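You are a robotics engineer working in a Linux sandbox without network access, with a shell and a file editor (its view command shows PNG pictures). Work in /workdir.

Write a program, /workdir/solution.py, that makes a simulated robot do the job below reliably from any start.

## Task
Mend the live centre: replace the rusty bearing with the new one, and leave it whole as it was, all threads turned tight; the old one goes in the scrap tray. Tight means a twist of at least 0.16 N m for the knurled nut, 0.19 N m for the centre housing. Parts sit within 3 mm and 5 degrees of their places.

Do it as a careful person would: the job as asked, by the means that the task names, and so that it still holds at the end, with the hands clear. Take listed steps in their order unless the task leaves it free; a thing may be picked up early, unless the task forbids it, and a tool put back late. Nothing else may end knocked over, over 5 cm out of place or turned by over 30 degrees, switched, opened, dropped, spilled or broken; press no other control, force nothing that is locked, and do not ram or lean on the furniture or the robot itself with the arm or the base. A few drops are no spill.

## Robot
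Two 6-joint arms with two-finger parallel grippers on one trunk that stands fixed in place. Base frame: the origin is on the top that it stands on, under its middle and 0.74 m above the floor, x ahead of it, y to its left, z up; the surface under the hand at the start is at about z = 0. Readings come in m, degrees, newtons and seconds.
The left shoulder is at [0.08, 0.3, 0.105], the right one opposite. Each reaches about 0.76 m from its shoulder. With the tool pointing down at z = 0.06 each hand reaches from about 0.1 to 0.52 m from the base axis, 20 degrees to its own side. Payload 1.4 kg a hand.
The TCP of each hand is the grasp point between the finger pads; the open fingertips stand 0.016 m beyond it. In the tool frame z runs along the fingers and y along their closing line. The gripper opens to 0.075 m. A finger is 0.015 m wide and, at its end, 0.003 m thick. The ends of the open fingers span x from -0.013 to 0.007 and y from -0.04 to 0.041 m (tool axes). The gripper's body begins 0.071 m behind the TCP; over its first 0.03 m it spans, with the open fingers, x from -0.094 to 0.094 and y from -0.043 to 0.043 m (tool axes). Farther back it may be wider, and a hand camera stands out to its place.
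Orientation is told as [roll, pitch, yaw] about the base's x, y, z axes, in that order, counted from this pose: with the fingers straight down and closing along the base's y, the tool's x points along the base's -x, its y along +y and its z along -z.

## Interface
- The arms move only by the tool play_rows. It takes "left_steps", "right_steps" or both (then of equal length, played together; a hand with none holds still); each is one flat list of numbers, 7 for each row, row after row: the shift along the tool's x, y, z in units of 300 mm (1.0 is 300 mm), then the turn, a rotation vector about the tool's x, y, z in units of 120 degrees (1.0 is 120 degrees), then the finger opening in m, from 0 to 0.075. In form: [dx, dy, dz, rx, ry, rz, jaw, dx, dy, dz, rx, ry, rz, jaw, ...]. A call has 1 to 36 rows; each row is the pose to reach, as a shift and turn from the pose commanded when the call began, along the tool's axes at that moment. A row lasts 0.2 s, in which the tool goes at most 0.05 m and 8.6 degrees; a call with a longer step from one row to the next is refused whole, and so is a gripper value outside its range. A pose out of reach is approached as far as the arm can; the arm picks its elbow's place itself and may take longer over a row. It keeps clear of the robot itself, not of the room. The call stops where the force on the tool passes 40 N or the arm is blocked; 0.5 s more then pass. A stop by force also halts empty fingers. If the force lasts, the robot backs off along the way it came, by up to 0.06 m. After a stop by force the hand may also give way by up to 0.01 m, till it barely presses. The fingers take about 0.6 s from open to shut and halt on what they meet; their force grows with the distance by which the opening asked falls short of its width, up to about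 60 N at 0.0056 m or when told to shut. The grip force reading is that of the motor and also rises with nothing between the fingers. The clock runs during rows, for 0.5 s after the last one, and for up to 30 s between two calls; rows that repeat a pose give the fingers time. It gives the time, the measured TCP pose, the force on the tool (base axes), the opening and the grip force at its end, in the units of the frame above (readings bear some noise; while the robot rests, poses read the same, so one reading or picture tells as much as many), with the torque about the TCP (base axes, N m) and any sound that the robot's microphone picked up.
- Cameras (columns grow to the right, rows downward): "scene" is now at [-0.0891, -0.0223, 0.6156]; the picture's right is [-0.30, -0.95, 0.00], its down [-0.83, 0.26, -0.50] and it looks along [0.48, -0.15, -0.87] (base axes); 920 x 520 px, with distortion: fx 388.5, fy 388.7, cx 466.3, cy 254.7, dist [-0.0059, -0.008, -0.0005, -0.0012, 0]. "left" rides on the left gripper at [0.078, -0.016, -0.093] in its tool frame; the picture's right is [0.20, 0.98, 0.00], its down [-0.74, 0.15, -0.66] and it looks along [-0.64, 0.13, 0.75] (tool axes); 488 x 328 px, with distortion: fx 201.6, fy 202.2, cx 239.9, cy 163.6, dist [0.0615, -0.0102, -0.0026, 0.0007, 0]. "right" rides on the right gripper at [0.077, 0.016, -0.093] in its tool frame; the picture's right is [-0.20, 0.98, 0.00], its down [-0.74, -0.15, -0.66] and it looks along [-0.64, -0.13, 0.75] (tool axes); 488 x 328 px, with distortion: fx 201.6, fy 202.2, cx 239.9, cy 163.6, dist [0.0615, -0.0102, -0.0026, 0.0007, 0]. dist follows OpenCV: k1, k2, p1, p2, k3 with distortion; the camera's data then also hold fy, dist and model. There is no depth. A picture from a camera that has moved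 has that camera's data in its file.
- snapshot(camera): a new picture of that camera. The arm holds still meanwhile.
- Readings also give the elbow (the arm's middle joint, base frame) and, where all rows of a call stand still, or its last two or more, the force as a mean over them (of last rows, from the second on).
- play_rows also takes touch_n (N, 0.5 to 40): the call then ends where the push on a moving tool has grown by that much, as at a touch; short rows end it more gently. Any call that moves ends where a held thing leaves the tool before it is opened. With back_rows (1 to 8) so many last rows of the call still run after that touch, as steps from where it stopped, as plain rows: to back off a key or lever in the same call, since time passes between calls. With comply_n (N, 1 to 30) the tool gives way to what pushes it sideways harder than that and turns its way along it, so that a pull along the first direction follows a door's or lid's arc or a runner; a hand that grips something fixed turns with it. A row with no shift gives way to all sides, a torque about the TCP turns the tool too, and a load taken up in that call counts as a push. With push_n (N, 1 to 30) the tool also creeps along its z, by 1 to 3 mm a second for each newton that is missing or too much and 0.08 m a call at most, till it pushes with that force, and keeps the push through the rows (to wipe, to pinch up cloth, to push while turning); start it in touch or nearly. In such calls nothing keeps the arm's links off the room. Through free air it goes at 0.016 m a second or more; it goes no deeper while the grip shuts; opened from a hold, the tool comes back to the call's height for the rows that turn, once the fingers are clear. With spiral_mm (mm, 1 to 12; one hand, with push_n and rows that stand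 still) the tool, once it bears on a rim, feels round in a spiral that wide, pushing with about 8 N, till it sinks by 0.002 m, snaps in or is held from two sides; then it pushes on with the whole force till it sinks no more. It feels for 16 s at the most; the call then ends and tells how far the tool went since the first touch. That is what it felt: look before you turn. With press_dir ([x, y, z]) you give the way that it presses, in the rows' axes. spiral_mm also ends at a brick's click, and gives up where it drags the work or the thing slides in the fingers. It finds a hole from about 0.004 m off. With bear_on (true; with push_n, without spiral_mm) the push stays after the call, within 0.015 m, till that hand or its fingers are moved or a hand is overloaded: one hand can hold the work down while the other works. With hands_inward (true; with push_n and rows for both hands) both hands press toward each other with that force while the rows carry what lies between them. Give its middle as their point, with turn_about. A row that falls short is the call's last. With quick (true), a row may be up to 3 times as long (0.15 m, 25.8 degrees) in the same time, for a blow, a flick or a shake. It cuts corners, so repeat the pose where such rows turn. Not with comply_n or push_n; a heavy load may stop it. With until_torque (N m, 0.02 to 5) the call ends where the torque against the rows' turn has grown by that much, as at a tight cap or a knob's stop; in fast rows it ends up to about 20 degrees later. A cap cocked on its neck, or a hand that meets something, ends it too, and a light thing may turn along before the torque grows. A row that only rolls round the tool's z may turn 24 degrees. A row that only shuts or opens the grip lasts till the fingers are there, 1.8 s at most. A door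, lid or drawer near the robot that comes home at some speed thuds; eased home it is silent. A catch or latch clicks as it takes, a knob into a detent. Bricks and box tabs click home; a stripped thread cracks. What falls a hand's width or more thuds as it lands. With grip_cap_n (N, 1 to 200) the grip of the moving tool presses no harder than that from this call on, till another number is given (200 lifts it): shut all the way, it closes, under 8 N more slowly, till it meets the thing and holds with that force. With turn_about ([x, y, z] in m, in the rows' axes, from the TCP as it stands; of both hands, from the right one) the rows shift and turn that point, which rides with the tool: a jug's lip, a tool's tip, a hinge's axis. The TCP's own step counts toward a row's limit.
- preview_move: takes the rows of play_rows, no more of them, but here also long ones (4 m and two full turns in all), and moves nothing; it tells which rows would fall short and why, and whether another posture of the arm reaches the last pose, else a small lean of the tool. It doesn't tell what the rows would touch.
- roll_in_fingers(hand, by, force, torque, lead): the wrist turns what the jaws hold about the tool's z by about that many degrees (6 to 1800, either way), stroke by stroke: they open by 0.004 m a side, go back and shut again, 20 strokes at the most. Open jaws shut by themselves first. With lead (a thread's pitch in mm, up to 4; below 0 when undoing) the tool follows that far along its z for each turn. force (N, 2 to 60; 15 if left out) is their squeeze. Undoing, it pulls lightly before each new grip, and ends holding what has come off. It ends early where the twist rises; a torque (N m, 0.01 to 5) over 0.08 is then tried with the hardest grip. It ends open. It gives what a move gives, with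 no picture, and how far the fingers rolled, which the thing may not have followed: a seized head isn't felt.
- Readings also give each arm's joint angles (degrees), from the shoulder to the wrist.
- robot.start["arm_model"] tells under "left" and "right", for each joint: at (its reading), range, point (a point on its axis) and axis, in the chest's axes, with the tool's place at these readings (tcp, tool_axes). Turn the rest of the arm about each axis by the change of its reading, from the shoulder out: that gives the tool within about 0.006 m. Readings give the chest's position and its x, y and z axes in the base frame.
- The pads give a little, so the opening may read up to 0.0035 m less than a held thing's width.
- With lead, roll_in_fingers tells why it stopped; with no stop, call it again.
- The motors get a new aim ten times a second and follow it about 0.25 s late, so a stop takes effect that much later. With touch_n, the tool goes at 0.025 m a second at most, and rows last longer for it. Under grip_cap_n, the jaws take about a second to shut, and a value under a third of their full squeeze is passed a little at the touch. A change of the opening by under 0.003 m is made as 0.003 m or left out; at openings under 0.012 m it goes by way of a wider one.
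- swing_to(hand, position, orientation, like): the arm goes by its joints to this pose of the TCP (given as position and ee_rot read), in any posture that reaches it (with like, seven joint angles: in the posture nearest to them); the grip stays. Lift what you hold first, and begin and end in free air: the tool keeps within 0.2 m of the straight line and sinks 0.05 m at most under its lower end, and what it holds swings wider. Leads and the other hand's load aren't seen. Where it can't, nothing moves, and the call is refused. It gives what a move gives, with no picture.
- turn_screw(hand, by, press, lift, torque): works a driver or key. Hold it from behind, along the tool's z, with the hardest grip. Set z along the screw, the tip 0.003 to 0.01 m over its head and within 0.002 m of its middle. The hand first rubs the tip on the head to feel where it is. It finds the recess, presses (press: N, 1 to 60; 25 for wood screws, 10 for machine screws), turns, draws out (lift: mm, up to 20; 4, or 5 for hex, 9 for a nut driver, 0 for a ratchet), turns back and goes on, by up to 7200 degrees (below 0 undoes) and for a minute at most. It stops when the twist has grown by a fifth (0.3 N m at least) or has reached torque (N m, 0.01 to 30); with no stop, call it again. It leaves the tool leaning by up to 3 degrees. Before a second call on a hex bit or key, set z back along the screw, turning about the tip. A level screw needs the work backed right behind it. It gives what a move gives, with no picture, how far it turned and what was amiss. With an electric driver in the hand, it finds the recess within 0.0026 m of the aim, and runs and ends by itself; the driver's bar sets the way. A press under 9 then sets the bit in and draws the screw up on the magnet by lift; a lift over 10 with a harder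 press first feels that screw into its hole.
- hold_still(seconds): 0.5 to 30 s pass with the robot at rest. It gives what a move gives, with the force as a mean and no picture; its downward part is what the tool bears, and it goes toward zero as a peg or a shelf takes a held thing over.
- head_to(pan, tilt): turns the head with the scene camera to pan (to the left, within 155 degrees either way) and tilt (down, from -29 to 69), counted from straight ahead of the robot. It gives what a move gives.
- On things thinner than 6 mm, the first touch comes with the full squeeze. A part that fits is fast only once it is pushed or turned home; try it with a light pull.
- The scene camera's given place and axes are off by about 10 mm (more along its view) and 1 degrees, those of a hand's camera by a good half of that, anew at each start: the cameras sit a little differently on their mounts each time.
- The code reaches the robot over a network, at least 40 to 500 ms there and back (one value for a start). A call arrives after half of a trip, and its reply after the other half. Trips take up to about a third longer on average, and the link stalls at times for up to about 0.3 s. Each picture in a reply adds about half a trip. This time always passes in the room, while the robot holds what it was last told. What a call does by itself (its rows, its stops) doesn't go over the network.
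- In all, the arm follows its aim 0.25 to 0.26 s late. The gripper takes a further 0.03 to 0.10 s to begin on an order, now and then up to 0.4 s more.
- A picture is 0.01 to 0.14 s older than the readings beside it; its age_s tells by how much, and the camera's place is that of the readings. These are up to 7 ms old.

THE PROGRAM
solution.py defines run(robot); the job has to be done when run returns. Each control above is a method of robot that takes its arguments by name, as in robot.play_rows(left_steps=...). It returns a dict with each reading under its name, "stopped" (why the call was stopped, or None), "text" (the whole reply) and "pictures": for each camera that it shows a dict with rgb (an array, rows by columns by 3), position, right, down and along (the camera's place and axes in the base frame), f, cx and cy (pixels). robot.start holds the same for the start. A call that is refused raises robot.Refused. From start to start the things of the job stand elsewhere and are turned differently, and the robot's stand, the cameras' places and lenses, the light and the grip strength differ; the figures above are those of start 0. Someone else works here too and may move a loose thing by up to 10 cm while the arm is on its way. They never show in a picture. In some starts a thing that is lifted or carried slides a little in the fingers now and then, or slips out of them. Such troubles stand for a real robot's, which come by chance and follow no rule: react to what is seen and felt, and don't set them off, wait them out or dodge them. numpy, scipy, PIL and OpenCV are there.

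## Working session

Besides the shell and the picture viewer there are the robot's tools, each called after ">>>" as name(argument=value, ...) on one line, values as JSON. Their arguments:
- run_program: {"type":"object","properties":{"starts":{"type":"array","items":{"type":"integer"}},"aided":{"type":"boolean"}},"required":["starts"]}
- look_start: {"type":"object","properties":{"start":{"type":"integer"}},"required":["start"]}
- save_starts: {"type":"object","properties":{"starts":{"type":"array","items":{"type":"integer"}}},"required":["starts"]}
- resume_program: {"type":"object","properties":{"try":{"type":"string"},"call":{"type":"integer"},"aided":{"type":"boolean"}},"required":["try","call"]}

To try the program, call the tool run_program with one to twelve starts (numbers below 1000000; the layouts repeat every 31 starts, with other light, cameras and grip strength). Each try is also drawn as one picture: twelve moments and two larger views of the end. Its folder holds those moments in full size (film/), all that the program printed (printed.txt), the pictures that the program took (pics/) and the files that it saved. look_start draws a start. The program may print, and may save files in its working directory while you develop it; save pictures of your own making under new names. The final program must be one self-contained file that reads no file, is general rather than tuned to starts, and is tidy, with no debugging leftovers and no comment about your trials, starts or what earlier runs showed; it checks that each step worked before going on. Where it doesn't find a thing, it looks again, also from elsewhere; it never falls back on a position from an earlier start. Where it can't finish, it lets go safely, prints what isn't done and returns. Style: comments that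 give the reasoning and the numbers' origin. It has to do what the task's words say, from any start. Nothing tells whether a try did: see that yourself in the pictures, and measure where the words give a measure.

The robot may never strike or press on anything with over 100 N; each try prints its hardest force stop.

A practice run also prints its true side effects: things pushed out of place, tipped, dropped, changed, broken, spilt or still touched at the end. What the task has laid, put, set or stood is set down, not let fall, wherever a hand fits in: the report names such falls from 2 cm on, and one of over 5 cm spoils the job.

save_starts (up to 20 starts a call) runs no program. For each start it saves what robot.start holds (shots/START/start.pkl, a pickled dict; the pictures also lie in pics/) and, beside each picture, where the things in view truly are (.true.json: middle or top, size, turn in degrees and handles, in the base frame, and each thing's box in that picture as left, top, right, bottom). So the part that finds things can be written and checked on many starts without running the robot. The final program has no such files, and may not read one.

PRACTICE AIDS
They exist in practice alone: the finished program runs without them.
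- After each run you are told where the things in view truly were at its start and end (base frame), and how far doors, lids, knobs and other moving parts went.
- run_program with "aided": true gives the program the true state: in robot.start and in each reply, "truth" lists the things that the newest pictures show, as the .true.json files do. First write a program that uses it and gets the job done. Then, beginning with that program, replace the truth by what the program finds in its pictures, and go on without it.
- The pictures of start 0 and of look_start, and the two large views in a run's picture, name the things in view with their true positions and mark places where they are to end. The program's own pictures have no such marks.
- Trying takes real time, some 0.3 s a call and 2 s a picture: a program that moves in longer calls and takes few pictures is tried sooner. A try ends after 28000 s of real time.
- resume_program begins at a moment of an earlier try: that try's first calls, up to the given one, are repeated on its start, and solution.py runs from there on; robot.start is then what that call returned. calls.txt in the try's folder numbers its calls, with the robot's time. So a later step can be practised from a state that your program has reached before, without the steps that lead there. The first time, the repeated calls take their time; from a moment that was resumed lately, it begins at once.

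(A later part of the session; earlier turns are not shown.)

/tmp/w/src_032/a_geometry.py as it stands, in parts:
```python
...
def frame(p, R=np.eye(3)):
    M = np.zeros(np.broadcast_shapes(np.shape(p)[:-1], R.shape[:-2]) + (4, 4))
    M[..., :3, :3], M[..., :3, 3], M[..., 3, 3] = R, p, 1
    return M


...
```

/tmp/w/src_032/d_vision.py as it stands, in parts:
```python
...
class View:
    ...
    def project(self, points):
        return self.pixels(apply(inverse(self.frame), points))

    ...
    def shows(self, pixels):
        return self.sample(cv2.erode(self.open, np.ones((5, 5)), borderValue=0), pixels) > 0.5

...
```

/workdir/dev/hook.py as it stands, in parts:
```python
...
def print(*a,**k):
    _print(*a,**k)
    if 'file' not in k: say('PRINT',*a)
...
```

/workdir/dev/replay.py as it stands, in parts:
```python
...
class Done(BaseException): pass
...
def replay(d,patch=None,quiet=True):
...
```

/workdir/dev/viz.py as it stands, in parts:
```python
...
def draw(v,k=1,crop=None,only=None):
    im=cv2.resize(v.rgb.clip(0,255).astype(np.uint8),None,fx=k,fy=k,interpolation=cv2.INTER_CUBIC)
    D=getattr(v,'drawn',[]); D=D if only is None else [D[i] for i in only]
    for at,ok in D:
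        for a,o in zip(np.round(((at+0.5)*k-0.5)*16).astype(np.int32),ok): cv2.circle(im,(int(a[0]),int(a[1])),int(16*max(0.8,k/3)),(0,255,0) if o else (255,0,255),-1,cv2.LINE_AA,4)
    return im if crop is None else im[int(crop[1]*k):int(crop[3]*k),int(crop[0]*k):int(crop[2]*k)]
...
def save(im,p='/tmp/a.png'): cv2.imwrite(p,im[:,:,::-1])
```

```bash
cd /workdir; awk '/=== brass spacer: park/{c++} c>=1' runs/037_start77/out.txt | cut -c1-300 | grep -v "^    #" | head -90
```

```text
=== brass spacer: park
  stance yaw_rel 0 tilt 0 room 29
  fixture [1.00: o1.00 c0.98 t0.69]  [ 0.26  0.45 -0.09 -0.33  0.97 -3.21  2.68  0.03  2.28 -0.1  -0.71] shift [-0.31  0.21  0.08 -0.12  0.02]
        T brass sleeve [0.14, -0.11, 0.078] tilt 2 z [0.071, 0.086]
        T brass sleeve [0.139, -0.11, 0.148] tilt 1 z [0.14, 0.155]
=== brass spacer: park
  stance yaw_rel 5 tilt 0 room 29
        T brass sleeve [0.238, 0.084, 0.013] tilt 90 z [0.0, 0.026]
PRINT Brass spacer: the brass spacer slipped out; trying again.
=== brass spacer: park
        T brass sleeve [0.304, 0.151, 0.013] tilt 90 z [-0.005, 0.031]
        T brass sleeve [0.381, 0.228, 0.013] tilt 90 z [-0.001, 0.028]
        T brass sleeve [0.391, 0.239, 0.013] tilt 90 z [-0.005, 0.031]
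  feet [1.00: o1.00 c0.98 t1.00] [0.0056, 0.0035, 0.0163, -0.0048, 0.0139, -0.0065]
  stance yaw_rel -40 tilt 0 room 10
  loose brass spacer [0.00: o0.67 c0.91 t0.00] [0.2231, 0.0158, -0.0019, 0.0] off [-12.84  -4.55  -1.91] tint [-0.4  -0.44  0.42]
PRINT Looking for the brass spacer.
  spy brass spacer [0.02: o0.09 c0.17 t0.01] [0.2414, 0.02, -0.0003, -0.0] tint [-0.07  0.    0.  ]
  feet [1.00: o1.00 c0.98 t1.00] [0.0056, 0.0037, 0.0162, -0.0044, 0.0139, -0.0066]
  spy brass spacer [0.39: o0.39 c0.93 t0.41] [0.3972, 0.2421, 0.0001, 0.0] tint [-0.19  0.41  0.1 ]
  stance yaw_rel -5 tilt 0 room 53
  spy brass spacer [0.00: o0.00 c0.05 t0.01] [0.524, 0.452, 0.0, 0.0] tint [-0.17  0.03 -0.  ]
  stance yaw_rel -5 tilt 0 room 60
  spy brass spacer [0.79: o0.79 c0.53 t0.61] [0.3903, 0.2465, 0.0009, 0.0] tint [-0.17  0.56  0.19]
  stance yaw_rel 0 tilt 10 room 78
  fixture [0.96: o0.96 c0.94 t0.61]  [ 0.03  0.68  0.56  2.37  0.45 -0.93 11.89  1.02  4.08 -0.26 -0.62] shift [ 5.03 12.96  1.63  0.9  -2.89]
  stance yaw_rel 0 tilt 0 room 31
        T brass sleeve [0.389, 0.237, 0.013] tilt 90 z [-0.006, 0.031]
  loose brass spacer [0.41: o0.41 c0.90 t0.77] [0.3947, 0.2338, -0.0011, -0.0] off [  4.41 -12.67  -1.08] tint [-0.54  0.83  0.23]
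PRINT Looking for the brass spacer.
  spy brass spacer [0.52: o0.52 c0.84 t0.73] [0.394, 0.2338, -0.0003, -0.0] tint [-0.55  0.81  0.23]
  stance yaw_rel -10 tilt 0 room 30
  loose brass spacer [0.42: o0.42 c0.92 t0.77] [0.3945, 0.2345, -0.0019, -0.0] off [ 0.51  0.69 -1.89] tint [-0.64  0.87  0.26]
PRINT Looking for the brass spacer.
  spy brass spacer [0.39: o0.39 c0.87 t0.78] [0.3933, 0.2346, -0.0007, 0.0] tint [-0.65  0.88  0.25]
  feet [1.00: o1.00 c0.99 t1.00] [0.006, 0.0039, 0.0162, -0.0042, 0.0132, -0.0067]
  spy brass spacer [0.45: o0.45 c0.93 t0.44] [0.3938, 0.2385, 0.0016, 0.0] tint [-0.19  0.44  0.11]
  stance yaw_rel -5 tilt 0 room -1000
  stance yaw_rel -5 tilt 0 room -1000
  stance yaw_rel -5 tilt 0 room -1000
  stance yaw_rel -5 tilt 0 room -1000
  stance yaw_rel -5 tilt 0 room -1000
  stance yaw_rel -5 tilt 0 room 53
  spy brass spacer [0.00: o0.00 c0.05 t0.01] [0.5249, 0.4561, 0.0002, 0.0] tint [-0.19  0.03 -0.  ]
  stance yaw_rel -5 tilt 0 room -1000
  stance yaw_rel -5 tilt 0 room -1000
  stance yaw_rel -5 tilt 0 room -1000
  stance yaw_rel -5 tilt 0 room 60
  spy brass spacer [0.73: o0.73 c0.53 t0.41] [0.3887, 0.2454, 0.0011, 0.0] tint [0.04 0.49 0.18]
  stance yaw_rel 0 tilt 0 room 33
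  loose brass spacer [0.36: o0.36 c0.90 t0.73] [0.3955, 0.2352, -0.0028, 0.0] off [  6.75 -10.21  -2.84] tint [-0.64  0.86  0.25]
PRINT Looking for the brass spacer.
  spy brass spacer [0.45: o0.45 c0.88 t0.71] [0.3937, 0.2359, -0.0004, 0.0] tint [-0.64  0.87  0.26]
  feet [0.98: o0.98 c0.98 t1.00] [0.006, 0.0038, 0.0162, -0.0043, 0.0132, -0.0066]
  spy brass spacer [0.48: o0.48 c0.89 t0.42] [0.3961, 0.2377, 0.0, 0.0] tint [-0.14  0.38  0.1 ]
  stance yaw_rel -5 tilt 0 room -1000
  stance yaw_rel -5 tilt 0 room -1000
  stance yaw_rel -5 tilt 0 room -1000
  stance yaw_rel -5 tilt 0 room -1000
  stance yaw_rel -5 tilt 0 room -1000
  stance yaw_rel -5 tilt 0 room -1000
  stance yaw_rel -5 tilt 0 room 53
  spy brass spacer [0.00: o0.00 c0.04 t0.01] [0.528, 0.24, 0.0, 0.0] tint [-0.19  0.03 -0.  ]
  stance yaw_rel -5 tilt 0 room -1000
  stance yaw_rel -5 tilt 0 room -1000
  stance yaw_rel -5 tilt 0 room 60
  spy brass spacer [0.64: o0.79 c0.88 t0.32] [0.3991, 0.2531, -0.0004, 0.0] tint [0.11 0.4  0.14]
PRINT Brass spacer: it is not where it seemed to be; trying again.
=== brass spacer: park
  feet [1.00: o1.00 c0.98 t1.00] [0.0059, 0.0038, 0.0161, -0.0043, 0.0134, -0.0066]
  stance yaw_rel -30 tilt 0 room 31
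  loose brass spacer [0.59: o0.59 c0.76 t0.78] [0.3924, 0.2324, 0.0008, 0.0] off [ -6.77 -20.69   0.81] tint [-0.47  0.79  0.23]
  stance yaw_rel -5 tilt 0 room 31
  loose brass spacer [0.36: o0.36 c0.93 t0.70] [0.3948, 0.2352, -0.0021, 0.0] off [ 2.42  2.86 -2.96] tint [-0.55  0.89  0.26]
PRINT Looking for the brass spacer.
  spy brass spacer [0.36: o0.36 c0.88 t0.74] [0.3936, 0.2359, -0.0007, 0.0] tint [-0.57  0.87  0.26]
  feet [0.98: o0.98 c0.98 t1.00] [0.0063, 0.0036, 0.0162, -0.0048, 0.0129, -0.0066]
  spy brass spacer [0.42: o0.42 c0.93 t0.42] [0.3954, 0.2402, -0.0002, -0.0] tint [-0.19  0.39  0.1 ]
  stance yaw_rel -5 tilt 0 room -1000
  stance yaw_rel -5 tilt 0 room -1000
  stance yaw_rel -5 tilt 0 room -1000
  stance yaw_rel -5 tilt 0 room -1000
  stance yaw_rel -5 tilt 0 room -1000
  stance yaw_rel -5 tilt 0 room 53
  spy brass spacer [0.00: o0.00 c0.04 t0.01] [0.52, 0.452, 0.0, 0.0] tint [-0.18  0.03 -0.  ]
  stance yaw_rel -5 tilt 0 room -1000
  stance yaw_rel -5 tilt 0 room -1000
  stance yaw_rel -5 tilt 0 room -1000
  stance yaw_rel -5 tilt 0 room 60
  spy brass spacer [0.77: o0.79 c0.52 t0.54] [0.389, 0.2456, 0.001, 0.0] tint [-0.04  0.48  0.18]
```

```bash
cd /workdir; grep -n "NOT SEEN" -B2 runs/037_start99/out.txt | grep snapshot | head -5; ls runs/037_start99/views | head -100 | tr '\n' ' '
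```

```text
366-    #178 snapshot right
464-    #220 snapshot right
548-    #263 snapshot right
638-    #309 snapshot right
724-    #351 snapshot right
v000_head.jpg v006_head.jpg v008_right.jpg v011_right.jpg v036_right.jpg v045_right.jpg v052_head.jpg v055_right.jpg v089_right.jpg v095_head.jpg v098_right.jpg v105_right.jpg v111_head.jpg v114_right.jpg v119_right.jpg v125_head.jpg v128_right.jpg v132_right.jpg v137_right.jpg v143_head.jpg v146_right.jpg v151_right.jpg v157_head.jpg v160_right.jpg v164_right.jpg v169_right.jpg v175_head.jpg v178_right.jpg v182_head.jpg v185_right.jpg v190_right.jpg v198_head.jpg v200_right.jpg v204_right.jpg v208_right.jpg v220_right.jpg v221_right.jpg v226_head.jpg v229_right.jpg v233_right.jpg v237_right.jpg v241_right.jpg v245_right.jpg v249_right.jpg v254_right.jpg v263_right.jpg v264_right.jpg v269_head.jpg v272_right.jpg v276_right.jpg v280_right.jpg v284_right.jpg v288_right.jpg v292_right.jpg v297_right.jpg v309_right.jpg v310_right.jpg v315_head.jpg v318_right.jpg v322_right.jpg v326_right.jpg v330_right.jpg v334_right.jpg v339_right.jpg v351_right.jpg v352_right.jpg v357_head.jpg v360_right.jpg v364_right.jpg v370_right.jpg v375_right.jpg v380_right.jpg v387_right.jpg v396_right.jpg v397_right.jpg v402_head.jpg v405_right.jpg v409_right.jpg v413_right.jpg v417_right.jpg v421_right.jpg v426_right.jpg v438_right.jpg v439_right.jpg v444_head.jpg v447_right.jpg v451_right.jpg v455_right.jpg v459_right.jpg v463_right.jpg v468_right.jpg v477_right.jpg v478_right.jpg v483_head.jpg v486_right.jpg v490_right.jpg v494_right.jpg v498_right.jpg v502_right.jpg v506_right.jpg 
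```

View /workdir/runs/037_start99/views/v178_right.jpg

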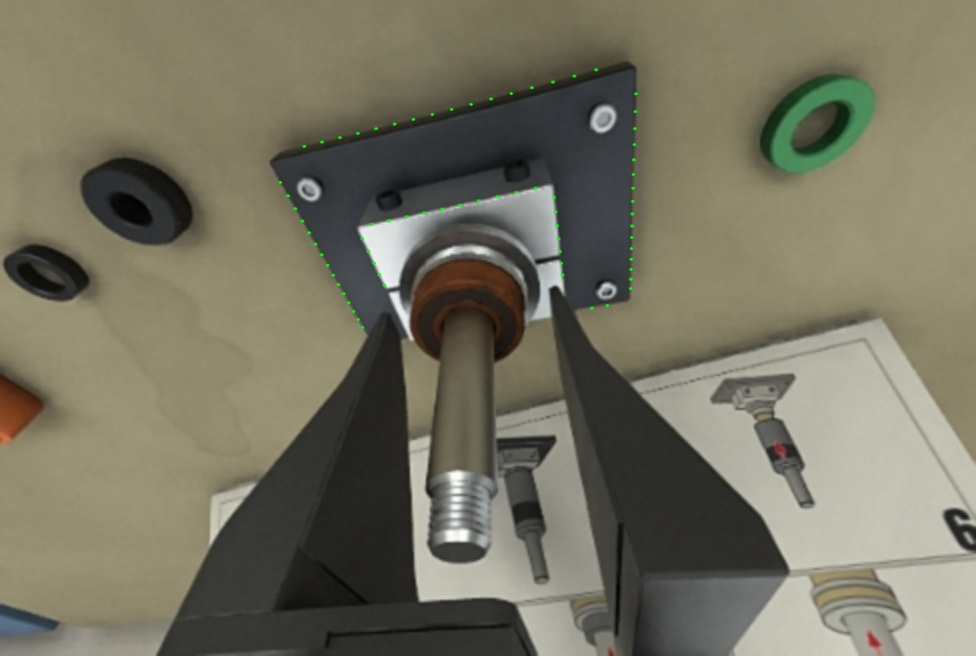

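View /workdir/runs/037_start77/views/v418_right.jpg

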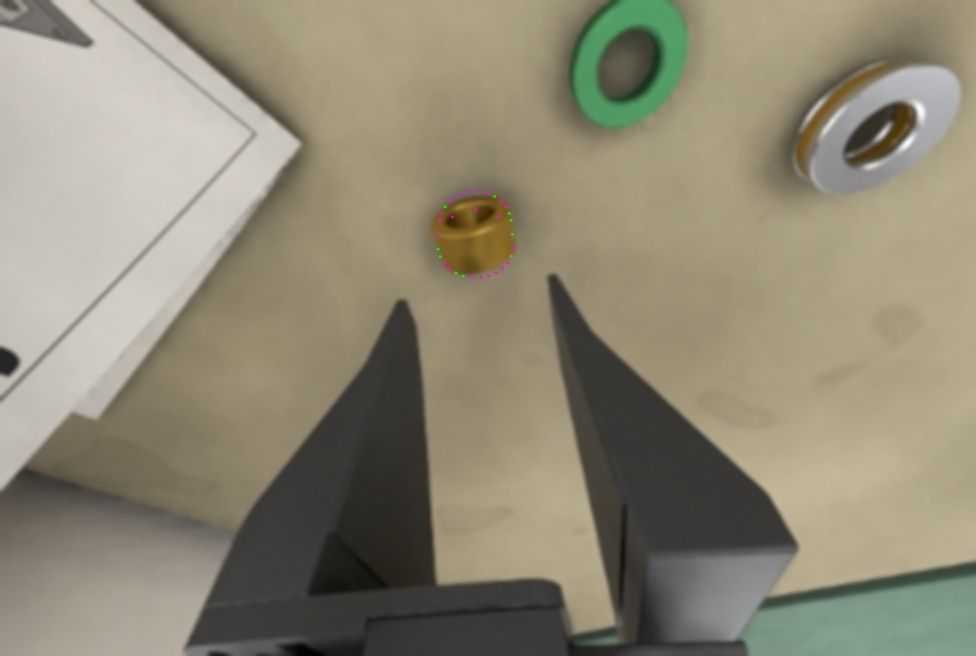

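```bash
cd /workdir; cat /tmp/w/slips.py; python3 /tmp/w/slips.py 2>&1 | tail -40; cat dev/replay.py; cat dev/logs.py; cat dev/viz.py
```

```text
import glob,re
for f in sorted(glob.glob('/workdir/runs/02[4-9]_*/out.txt')+glob.glob('/workdir/runs/03[0-2]_*/out.txt')):
    L=open(f).read().split('\n'); step=''
    fx=next((l for l in L if ' T centre housing' in l),''); fx=re.search(r'\[.*?\]',fx)[0] if fx else ''
    for i,l in enumerate(L):
        if l.startswith('==='): step=l[4:]
        if 'left the tool' in l and l.startswith('    #'):
            key={'knurled':'nut','green':'seal','red':'red','distance':'distance','thrust':'thrust','brass':'brass','rusty':'rusty','new':'new','centre':'housing'}[step.split()[0]]
            T=[(j-i,x.strip()[2:]) for j,x in enumerate(L[i:i+60],i) if x.startswith('        T ') and key in x.split('[')[0]]
            T=[t for t in T if t[0]<=T[0][0]+8][-1:] if T else T
            print(f.split('/')[-2],'fix',fx[:-8],step,re.search(r'p=(\[.*?\])',l)[1],T)
024_start14 fix [0.19, 0.09 centre housing: park [188.6, 79.6, 155.7] [(22, 'centre housing [0.19, 0.09, 0.128] tilt 0 z [0.05, 0.206]')]
024_start17 fix [0.14, -0.16 centre housing: park [139.0, -150.1, 158.8] [(26, 'centre housing [0.14, -0.16, 0.128] tilt 0 z [0.05, 0.206]')]
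026_start1 fix [0.19, 0.19 red bearing: park [186.3, 183.4, 158.0] [(1, 'red bearing [0.19, 0.19, 0.102] tilt 0 z [0.097, 0.106]')]
026_start14 fix [0.19, 0.09 distance ring: park [189.4, 79.1, 107.2] [(8, 'black distance ring [0.25, 0.226, 0.032] tilt 1 z [0.027, 0.036]')]
026_start15 fix [0.14, -0.11 rusty bearing: scrap [134.8, -109.3, 139.1] [(1, 'rusty bearing [0.14, -0.11, 0.058] tilt 0 z [0.052, 0.063]')]
026_start25 fix [0.19, -0.11 knurled nut: mount [175.2, -126.5, 138.1] []
026_start25 fix [0.19, -0.11 knurled nut: mount [168.7, -121.0, 138.8] []
026_start25 fix [0.19, -0.11 knurled nut: mount [167.2, -118.4, 139.5] []
026_start25 fix [0.19, -0.11 knurled nut: mount [167.6, -118.0, 140.3] []
026_start25 fix [0.19, -0.11 knurled nut: mount [168.4, -119.4, 139.9] []
026_start25 fix [0.19, -0.11 knurled nut: mount [166.3, -100.0, 143.2] []
026_start25 fix [0.19, -0.11 knurled nut: mount [167.6, -118.5, 140.1] []
026_start25 fix [0.19, -0.11 knurled nut: mount [168.1, -119.9, 139.5] []
026_start25 fix [0.19, -0.11 knurled nut: mount [176.5, -127.1, 137.5] []
026_start9 fix [0.19, -0.06 knurled nut: mount [204.8, -40.2, 133.7] []
026_start9 fix [0.19, -0.06 knurled nut: mount [167.1, -55.1, 141.7] []
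026_start9 fix [0.19, -0.06 knurled nut: mount [169.1, -65.8, 139.2] []
026_start9 fix [0.19, -0.06 knurled nut: mount [184.5, -73.3, 140.6] []
026_start9 fix [0.19, -0.06 knurled nut: mount [170.2, -42.7, 142.9] []
026_start9 fix [0.19, -0.06 knurled nut: mount [169.6, -43.3, 142.6] []
026_start9 fix [0.19, -0.06 knurled nut: mount [168.7, -44.1, 142.6] []
029_start22 fix [0.19, 0.19 knurled nut: mount [201.8, 75.6, 78.7] [(1, 'knurled nut [0.204, 0.083, 0.006] tilt 0 z [0.0, 0.012]')]
029_start22 fix [0.19, 0.19 knurled nut: mount [201.8, 79.7, 47.9] [(25, 'knurled nut [0.187, 0.193, 0.145] tilt 3 z [0.138, 0.152]')]
029_start9 fix [0.19, -0.06 knurled nut: park [193.2, -31.4, 140.1] []
030_start62 fix [0.14, -0.16 red bearing: mount [188.8, -103.7, 180.8] [(1, 'red bearing [0.215, 0.007, 0.005] tilt 0 z [0.0, 0.009]')]
030_start65 fix [0.19, 0.09 rusty bearing: scrap [199.3, -245.0, 126.7] [(1, 'rusty bearing [0.172, -0.296, 0.022] tilt 118 z [-0.003, 0.046]')]
030_start68 fix [0.212, -0.156 centre housing: park [189.9, -1.3, 222.4] [(51, 'centre housing [0.216, -0.159, 0.129] tilt 4 z [0.049, 0.209]')]
030_start70 fix [0.19, 0.09 centre housing: mount [256.9, 375.3, 262.1] [(5, 'centre housing [0.244, 0.418, 0.078] tilt 0 z [0.0, 0.156]')]
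030_start77 fix [0.14, -0.11 brass spacer: park [135.0, -112.8, 153.4] [(1, 'brass sleeve [0.14, -0.11, 0.07] tilt 0 z [0.063, 0.077]')]
030_start77 fix [0.14, -0.11 thrust race: mount [158.1, -17.8, 177.8] [(1, 'thrust race [0.285, 0.072, 0.006] tilt 180 z [0.0, 0.012]')]
030_start77 fix [0.14, -0.11 red bearing: mount [251.8, -79.3, 47.7] [(1, 'red bearing [0.26, -0.072, 0.005] tilt 0 z [0.0, 0.009]')]
030_start77 fix [0.14, -0.11 centre housing: mount [331.5, -532.5, 196.9] [(1, 'centre housing [0.319, -0.526, 0.078] tilt 0 z [0.0, 0.156]')]
031_start46 fix [0.14, -0.11 brass spacer: park [134.3, -109.6, 80.3] [(5, 'brass sleeve [0.14, -0.11, 0.112] tilt 0 z [0.104, 0.119]')]
031_start72 fix [0.14, -0.16 new bearing: mount [372.3, -384.2, 76.5] [(1, 'new bearing [0.371, -0.429, 0.006] tilt 0 z [0.0, 0.011]')]
032_start101 fix [0.19, 0.09 knurled nut: park [195.1, -35.1, 39.6] [(8, 'knurled nut [0.2, -0.027, 0.006] tilt 0 z [0.0, 0.012]')]
032_start101 fix [0.19, 0.09 brass spacer: park [270.8, 285.9, 30.1] [(8, 'brass sleeve [0.249, 0.271, 0.007] tilt 0 z [0.0, 0.014]')]
032_start101 fix [0.19, 0.09 new bearing: mount [195.4, 100.2, 167.4] [(1, 'new bearing [0.22, 0.31, 0.006] tilt 0 z [0.0, 0.011]')]
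032_start102 fix [0.19, -0.06 distance ring: park [187.4, -53.8, 107.8] [(13, 'black distance ring [0.312, -0.314, 0.062] tilt 0 z [0.058, 0.066]')]
032_start68 fix [0.212, -0.156 rusty bearing: scrap [210.7, -152.7, 140.6] [(1, 'rusty bearing [0.212, -0.156, 0.058] tilt 0 z [0.052, 0.063]')]
032_start72 fix [0.14, -0.16 knurled nut: park [144.6, -73.2, 149.5] [(1, 'knurled nut [-0.001, -0.056, 0.015] tilt 90 z [-0.004, 0.033]')]
"""Replays a run's own solution.py against its log.  replay(dir, patch) : patch(ns) may wrap things."""
import sys,os,pickle,cv2,numpy as np,tempfile
class Refused(Exception): pass
class Done(BaseException): pass
def entries(d):
    f=open(d.rstrip('/')+'/log.pkl','rb')
    while True:
        try: n,kw,r=pickle.load(f)
        except Exception: return
        r['pictures']={k:{**v,'rgb':cv2.imdecode(v['rgb'],-1)} for k,v in r['pictures'].items()}; yield n,kw,r
class Fake:
    Refused=Refused
    def __init__(s,d,ns): s.it=entries(d); s.start=next(s.it)[2]; s.ns=ns; s.n=0; s.last=s.start; ns['_LAST']['truth']=s.start.get('truth')
    def __getattr__(s,name):
        def call(**kw):
            try: n,k,r=next(s.it)
            except StopIteration: raise Done()
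            assert n==name,(n,name,s.n)
            for key in k:
                if key.endswith('_steps'): assert len(k[key])==len(kw[key]) and np.allclose(k[key],kw[key],atol=1e-5),('diverged',s.n)
            if 'refused' in r: raise Refused(r['refused'])
            s.n+=1; s.last=r; s.ns['_LAST']['n']=s.n
            if r.get('truth'): s.ns['_LAST']['truth']=r['truth']
            return r
        return call
def replay(d,patch=None,quiet=True):
    import types
    mod=types.ModuleType('sol'); sys.modules['sol']=mod; ns=mod.__dict__
    exec(compile(open(d+'/solution.py').read(),d+'/solution.py','exec'),ns)
    if quiet: ns['say']=lambda *a:None; ns['print']=lambda *a,**k:None
    ns['keep_view']=lambda *a:None
    fake=Fake(d,ns); ns['FAKE']=fake
    if patch: patch(ns)
    try: ns['_run'](fake)
    except Done: pass
    return ns
import pickle,cv2,glob
def load(d):
    f=open(d.rstrip('/')+'/log.pkl','rb'); L=[]
    while True:
        try: n,kw,r=pickle.load(f)
        except Exception: return L
        r['pictures']={k:{**v,'rgb':cv2.imdecode(v['rgb'],-1)} for k,v in r['pictures'].items()}; L.append((n,kw,r))
import cv2, numpy as np
def draw(v,k=1,crop=None,only=None):
    im=cv2.resize(v.rgb.clip(0,255).astype(np.uint8),None,fx=k,fy=k,interpolation=cv2.INTER_CUBIC)
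    D=getattr(v,'drawn',[]); D=D if only is None else [D[i] for i in only]
    for at,ok in D:
        for a,o in zip(np.round(((at+0.5)*k-0.5)*16).astype(np.int32),ok): cv2.circle(im,(int(a[0]),int(a[1])),int(16*max(0.8,k/3)),(0,255,0) if o else (255,0,255),-1,cv2.LINE_AA,4)
    return im if crop is None else im[int(crop[1]*k):int(crop[3]*k),int(crop[0]*k):int(crop[2]*k)]
def grid(ims,cols):
    h=max(i.shape[0] for i in ims); w=max(i.shape[1] for i in ims); W=np.zeros((h*((len(ims)+cols-1)//cols),w*cols,3),np.uint8)
    for k,i in enumerate(ims): W[(k//cols)*h:(k//cols)*h+i.shape[0],(k%cols)*w:(k%cols)*w+i.shape[1]]=i
    return W
def save(im,p='/tmp/a.png'): cv2.imwrite(p,im[:,:,::-1])
```

```bash
cd /workdir; cat dev/dry.py; cat /tmp/w/reachmap.py
```

```text
"""Kinematic dry run of the whole job: python3 dev/dry.py [-v] starts..."""
import sys,glob,pickle,json,time,builtins,traceback; sys.path[:0]=['/workdir/dev','/workdir/dev/src']
from logs import load
V='-v' in sys.argv; 
builtins.say=(lambda *a:print(*a)) if V else (lambda *a:None); builtins.keep_view=lambda *a:None; builtins.tint_of=lambda *a:''; builtins.check_held=lambda a:None
import g_job,b_arm
from g_job import *
np.set_printoptions(precision=3,suppress=True,linewidth=200)
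class Robot:
    class Refused(Exception): pass
    def __init__(s,k):
        d=sorted(glob.glob(f'/workdir/runs/017_start{k}')+glob.glob(f'/workdir/runs/019_start{k}')+glob.glob(f'/workdir/runs/020_start{k}')+glob.glob(f'/workdir/runs/02[3-9]_start{k}'))
        for x in d[::-1]:
            L=load(x); P=[l[2] for l in L if l[0]=='snapshot' and 'scene' in l[2]['pictures']]
            if P: break
        s.start=L[0][2]; s.pic=P[0]; s.k=k
    def head_to(s,**k): pass
    def snapshot(s,**k): return s.pic
class FV:
    layers=np.ones((2,2,4))
    def project(s,p): return p
    def sample(s,im,p): return np.ones(len(p))
J=[None]; S={}
def follow(arm,q,jaw=None,rest=0,load=None,**o):
    job=J[0]; poses=arm.placed(q,arm.error)[:,:3,3]; n=len(q)
    arm.stopped=''
    if 'until_torque' in o and J[0].now.turned<0: arm.stopped='torque'; return False
    dense=np.vstack([np.linspace(a,b,5)[1:] for a,b in zip([arm.q,*q],q)])
    near=[p for p in job.parts if p.spot is not None and norm(poses[:,:2]-p.spot[:2]).min()<0.01]
    w=near+(['shaft'] if norm(poses[:,:2]-job.fixture[:2]).max()<0.04 else [])+(['tray'] if job.tray is not None and norm(poses[:,:2]-job.tray[:2]).max()<0.03 else [])
    bl=job.blocks(arm,w); c,r=body(arm,dense); D=distances(c,bl)-r[:,None]; k=np.unravel_index(D.argmin(),D.shape)
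    sc=self_clearance(arm,dense).min(); lim=np.minimum(dense-arm.chain.limits[0],arm.chain.limits[1]-dense).min(0)
    who=[f.name for f in traceback.extract_stack() if f.filename.endswith(('g_job.py','f_bench.py'))][2:] or ['stow']
    S['rows']+=n+rest+4; S['calls']+=1
    if D.min()<0.006 or sc<0.001 or lim.min()<1.5: S['warn'].append(f"{S['step']} {'/'.join(who)} room {D.min()*1000:.0f} (start {D[0].min()*1000:.0f}) ball {k[1]} block {k[2]} self {sc*1000:.0f} lim j{lim.argmin()+1} {lim.min():.1f}")
    if job.housing.spot is not None and job.housing not in w: S['hous']=min(S['hous'],(distances(c,job.housing.blocks(job.housing.spot))-r[:,None]).min())
    arm.q=q[-1]; arm.aim=arm.q; arm.way=np.zeros(6); arm.miss=np.zeros(6)
    if jaw is not None: arm.jaw=float(np.ravel(jaw)[-1])
    if load is not None: arm.load=load
    return True
Arm.steer=follow; Arm.has=lambda s,p,slid=0:s.jaw==0
def touch(s,pose,beyond=0): s.line(pose,step=0.008,rest=1); return 0.0
Arm.touch_down=touch
class Dry(Job):
    def look(s,arm): S['looks']+=1; return FV()
    def sight_fixture(s,arm): arm.calibrated=True; return s.look(arm)
    def sight_held(s,*a): return True
    def sight_taken(s,*a): pass
    def sight_mounted(s,part,view,*a): return np.zeros(3)
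    def watch(s): pass
    def gauge(s,arm): pass
    def is_bare(s,*a): return True
    def sight_loose(s,arm,part): s.look(arm); return True
    def spy_tray(s,view): return True if isinstance(view,FV) else Job.spy_tray(s,view)
    def map_table(s):
        Job.map_table(s)
        if s.robot.k==0: s.tray=np.array([0.15,-0.49,0,92])
    def start_thread(s,*a): return True
    def stroke(s,part,first,last,*a,**k):
        s.now=part; t=part.turned; r=Job.stroke(s,part,first,last,*a,**k)
        if r: part.turned=0
        return r
    def swing(s,part):
        r=Job.swing(s,part); S['swing'][part.name[:3]]=tuple(map(int,r)); return r
    def carry(s,part,put):
        S['step']=f'{part.name}:{put.__name__}'; return Job.carry(s,part,put)
    def recover(s): raise RuntimeError('recover')
    def set_down(s,arm,part,spot,*a):
        S['spots'].append((part.name[:3],arm.side[0],*(spot[:2]*1000).round().astype(int).tolist())); Job.set_down(s,arm,part,spot,*a)
if __name__=='__main__':
  for k in [int(a) for a in sys.argv[1:] if a!='-v'] or range(31):
    S.update(rows=0,calls=0,looks=0,warn=[],step='',swing={},hous=9,spots=[]); t=time.time()
    job=J[0]=Dry(Robot(k)); g_job.print=(lambda *a: print('   ',*a) if 'is tight' not in a[0] else None)
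    try: job.mend(); res='ok'
    except Exception as e: res=f"FAIL {S['step']} {e} "+' '.join(f'{f.name}:{f.lineno}' for f in traceback.extract_tb((e.__context__ or e).__traceback__))
    print(k,job.arm and job.arm.side,res,f"t~{S['rows']*0.2:.0f} calls {S['calls']} looks {S['looks']} cpu {time.time()-t:.0f} swing {S['swing']} hous {S['hous']*1000:.0f} {[x for x in S['spots'] if x[0] in('cen','new','rus')]}")
    if V: print(S['spots'])
    for w in S['warn'][:(99 if V else 4)]: print('      ',w)
import sys,pickle,builtins; sys.path[:0]=['/workdir/dev','/workdir/dev/src']
builtins.say=lambda *a:None
from g_job import *
class R: start=pickle.load(open('/workdir/shots/4/start.pkl','rb'))
R.start=pickle.load(open('/workdir/shots/4/start.pkl','rb'))
if 'arm_model' not in R.start: print('no model')
J=Job(R); J.fixture=np.array([2,0,0,0.]); J.leaflet=np.array([3,0,0,0.]); J.wall=block((5,5))
for p in J.parts: p.mounted=False
xs=np.arange(-0.14,0.27,0.015); ys=np.arange(-0.52,0.01,0.015)
P=lattice(xs,ys,[0])
def room(tilts,yaws):
    out=[]
    for arm in J.arms:
        out.append(np.concatenate([stances(arm,c[:,None]+np.outer([0.002,0.03],UP),TIPS_POINT,J.blocks(arm),tilts=tilts,yaws=yaws)[:,2] for c in np.array_split(P,30)]))
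    return np.array(out).reshape(2,len(xs),len(ys))
for tilts,yaws in [(TILTS,np.arange(-110,111,10)),((0,-10,10,-20,20,-30,30,-37,40),np.arange(-115,116,10))]:
    r=room(tilts,yaws)
    print('      '+''.join(f'{y*100:4.0f}' for y in ys[::-1]))
    for i in range(len(xs))[::-1]:
        print(f'{xs[i]*100:5.1f} '+''.join(('   .' if r[1,i,j]>0.008 else '   L' if r[0,i,j]>0.008 else f'{max(r[:,i,j].max()*1000,-99):4.0f}') for j in range(len(ys))[::-1]))
```

```bash
cd /workdir; cat > /tmp/w/t99.py <<'E'
import sys; sys.path[:0]=['/workdir/dev']
from replay import *
import viz
def patch(ns):
    look=ns['Bench'].look
    def L(s,arm):
        v=look(s,arm); n=ns['FAKE'].n
        pts=s.free[ns['norm'](s.free-v.frame[:3,3]).argsort()]; px=v.project(pts); ok=v.shows(px); px=px[ok][:150]
        print(n,len(px),v.table.round(2))
        if n==178:
            v.drawn=[(px,np.ones(len(px),bool))]; viz.save(np.hstack([viz.draw(v,2),cv2.resize((v.layers[...,3]*255).astype(np.uint8),None,fx=2,fy=2)[...,None].repeat(3,2)])); raise Done()
        return v
    ns['Bench'].look=L
replay('runs/037_start99',patch)
E
python3 /tmp/w/t99.py
```

```text
8 150 [4.94 0.26 0.08]
11 150 [4.99 0.26 0.08]
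36 150 [4.94 0.26 0.08]
45 46 [4.99 0.26 0.08]
55 150 [5.02 0.26 0.08]
89 150 [4.98 0.27 0.08]
98 150 [4.94 0.26 0.08]
105 121 [4.95 0.25 0.08]
114 150 [4.94 0.26 0.08]
119 150 [4.9  0.27 0.08]
128 150 [4.92 0.26 0.08]
132 150 [5.06 0.26 0.08]
137 73 [4.92 0.27 0.08]
146 150 [5.03 0.25 0.08]
151 150 [4.97 0.26 0.08]
160 139 [4.97 0.11 0.06]
164 144 [5.   0.17 0.07]
169 149 [4.92 0.26 0.08]
178 127 [4.99 0.08 0.04]
```

View /tmp/a.png

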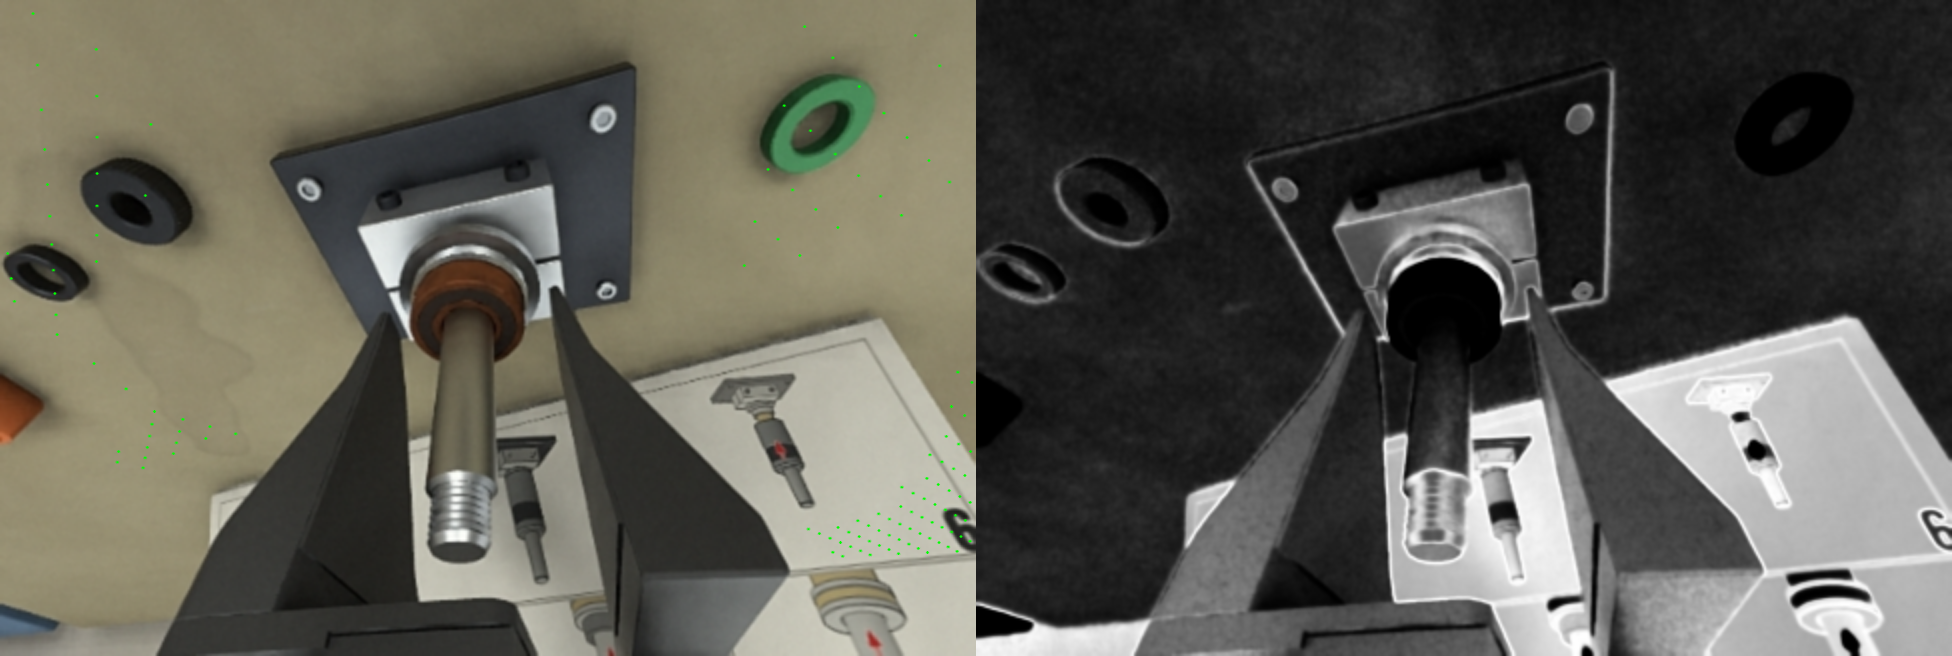

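```bash
cd /workdir; ls runs | grep -E "^03[3-6]"; cat /tmp/w/pre.py; cat /tmp/w/fitc.py; cat /tmp/w/p4.py
```

```text
033_start4
034_start4
035_start4
035_start9
036_start4
036_start9
import sys,builtins,pickle,collections,glob,re; sys.path[:0]=['/workdir/dev','/workdir/dev/src']
builtins.say=lambda *a:None
from g_job import *
np.set_printoptions(precision=1,suppress=True,linewidth=200)
class R: start=pickle.load(open('/workdir/shots/4/start.pkl','rb'))
arm=Arm(R,'right'); arm.error=arm.error*0
B=[];K=[];J=[];DIR=[];SH=[];cnt=collections.Counter()
for f in glob.glob('/workdir/runs/03[56]*/pre.pkl'):
    for kind,A,E,jaw,n,t in pickle.load(open(f,'rb')):
        m=re.search(r'\(row (\d+): ([^;]*); short by ([\d.]+) m and ([\d.]+)',t)
        if not m: cnt['pass']+=1; continue
        if int(m[1])!=n or 'body' not in m[2]: cnt[(int(m[1])==n,m[2])]+=1; continue
        d=(A-E)/norm((A-E)[:3]); B.append(E+d*float(m[3])); K.append(kind); J.append(0.075 if '035_' in f else jaw); DIR.append(d); SH.append((float(m[3]),norm((A-E)[:3])))
B,K,J,DIR,SH=map(np.array,(B,K,J,DIR,SH)); Q=arm.chain.joints(tool_frame(B))
if __name__=='__main__':
    c=self_clearance(arm,Q)*1000
    for k in 'FGMP':
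        for j in (0.03,0.05,0.075):
            s=(K==k)&(J==j); print(k,j,s.sum(),np.percentile(c[s],[0,5,25,50,75,95,100]))
import sys; sys.path.insert(0,'/tmp/w')
from pre import *
from scipy.optimize import least_squares
s=K!='M'; Q,J,K=Q[s],J[s],K[s]
chain=arm.chain; T=chain.forward(Q); bones=chain.skeleton(Q); N=len(Q)
def sbox(p,half):
    d=np.abs(p)-half; return norm(np.maximum(d,0))+np.minimum(d.max(-1),0)
upper=bones[:,1:2]-bones[:,:1]
def obst(P,o):
    off=P-bones[:,:1]; along=np.clip((off*upper).sum(-1,keepdims=True)/chain.links[0]**2,0,1)
    return np.stack([sbox(P-np.r_[arm.base,-0.1],[0.035,0.1,o[0]+0.1])-o[1], norm(P-np.r_[arm.base,o[2]])-o[3], norm(off-along*upper)-o[4]],-1)
def pts(F,S): return apply(T,np.concatenate([(F[None]+np.outer(J/2,[0,1,0])[:,None])*[1,s,1] for s in (1,-1)]+[np.broadcast_to(S,(N,len(S),3))],1))
def fit(F,S,o,sched):
    nf=len(F)
    for tau,it in sched:
        for _ in range(it):
            P=pts(F,S); d=obst(P,o); m=d.min((1,2)); w=np.exp(-(d-m[:,None,None])/tau); w/=w.sum((1,2),keepdims=True); res=(w*d).sum((1,2))
            G=np.stack([((obst(pts(F+e,S+e),o)-d)*w).sum(2)/1e-5 for e in np.eye(3)*1e-5],-1)
            JO=np.stack([((obst(P,o+e)-d)*w).sum((1,2))/1e-5 for e in np.eye(len(o))*1e-5],1)
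            Jm=np.c_[(G[:,:nf]+G[:,nf:2*nf]).reshape(N,-1),G[:,2*nf:].reshape(N,-1),JO]; W=1/(1+(res/0.006)**2)*np.where(res>0,2,1)
            st=-np.linalg.solve(Jm.T*W@Jm+2.0*np.eye(Jm.shape[1]),Jm.T@(W*res)).clip(-0.003,0.003)
            F=F+st[:nf*3].reshape(-1,3); S=S+st[nf*3:-len(o)].reshape(-1,3); o=o+st[-len(o):]
    return F,S,o
best=None; rng=np.random.default_rng(int(sys.argv[1]))
for k in range(5):
    F=np.array([(8,5,10),(-8,8,10),(-33,14,-12),(6,16,-18),(8,25,-45),(2,28,-68),(-35,26,-48),(-80,30,-65)])/1000
    S=np.array([(-100,25,-75),(-100,-25,-75),(100,0,-110),(105,30,-125),(75,32,-85)])/1000
    F,S,o=fit(F+rng.normal(size=F.shape)*0.003,S+rng.normal(size=S.shape)*0.005,np.array([0.055,0.006,0.095,0.07,0.04]),((0.001,20),(0.0004,25)))
    d=obst(pts(F,S),o); m=d.min((1,2))*1000; cost=np.mean(np.log1p((m/6)**2)*np.where(m>0,2,1)); print(cost)
    if best is None or cost<best[0]: best=cost,F,S,o,d,m
cost,F,S,o,d,m=best
for kind in 'FGP': print(kind,np.percentile(m[K==kind],[0,1,5,25,50,75,95,99,100]))
c=np.bincount(d.min(2).argmin(1),minlength=d.shape[1]); nf=len(F); print(np.c_[F*1000,c[:nf]+c[nf:2*nf]]); print(np.c_[S*1000,c[2*nf:]]); print(o*1000,np.bincount(d.min(1).argmin(1)))
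import sys; sys.path.insert(0,'/workdir/dev'); sys.argv=sys.argv[:1]
from dry import *
from g_job import *
import re
O=pickle.load(open('runs/027_start4/prev.pkl','rb')); job=Dry(Robot(4)); J[0]=job; S.update(rows=0,calls=0,looks=0,warn=[],step='',swing={},hous=9,spots=[]); job.map_table(); arm=job.arm; arm.error=np.zeros(11)
T={}
for jaw,yaw,tilt,hi,why in O:
    ms=np.arange(-0.016,0.04,0.001); p=placing(np.array([0.029,-0.181,0])+np.outer(ms,[0,1,0]),TIPS_POINT,yaw,tilt); c=self_clearance(arm,arm.joints(p))
    m=re.findall(r'\((row.*?); short',why); w=(m[-1][7:] if m else '')
    T[yaw,tilt]=f"{hi*1000:4.0f}/{ms[np.argmax(c>0)]*1000 if (c>0).any() else 99:3.0f} {'body' if 'meet' in w else w[:8]:8s}"
print('needed +y shift robot/model; tilts 10 0 -10 -20 -30')
for yaw in range(0,141,10): print(yaw,*[T[yaw,t] for t in (10,0,-10,-20,-30)])
```

>>> look_start(start=4)

```text
clock: 0.0
left_position: [0.3001, 0.239, 0.1185]
left_ee_rot: [-1.1, -0.1, -1.1]
left_contact_force: [-0.2, 0.7, -0.4]
left_ft_torque: [0.0, 0.0, 0.01]
left_opening: 0.075
left_grip_force: 0.1
left_joint angles: [11.7, 3.7, 0.0, 102.2, 73.7, 88.9, 10.6]
left_elbow: [0.0959, 0.2922, 0.368]
right_position: [0.399, -0.2933, 0.1227]
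right_ee_rot: [0.8, 0.6, -0.3]
right_contact_force: [-0.6, 0.0, 0.7]
right_ft_torque: [0.01, -0.02, -0.02]
right_opening: 0.075
right_grip_force: 0.1
right_joint angles: [0.6, 25.5, 0.0, 73.9, 81.2, 89.1, 0.9]
right_elbow: [0.194, -0.2989, 0.3429]
chest position: [0.0001, -0.0, 0.1051]
chest axes: [[1.0, 0.0, 0.0], [0.0, 1.0, 0.0], [0.0, 0.0, 1.0]]
head pan, tilt: [-41.8, 54.4]
pictures: runs/038_start4/pics/000_scene.png, runs/038_start4/pics/000_right.png, runs/038_start4/pics/000_left.png
```

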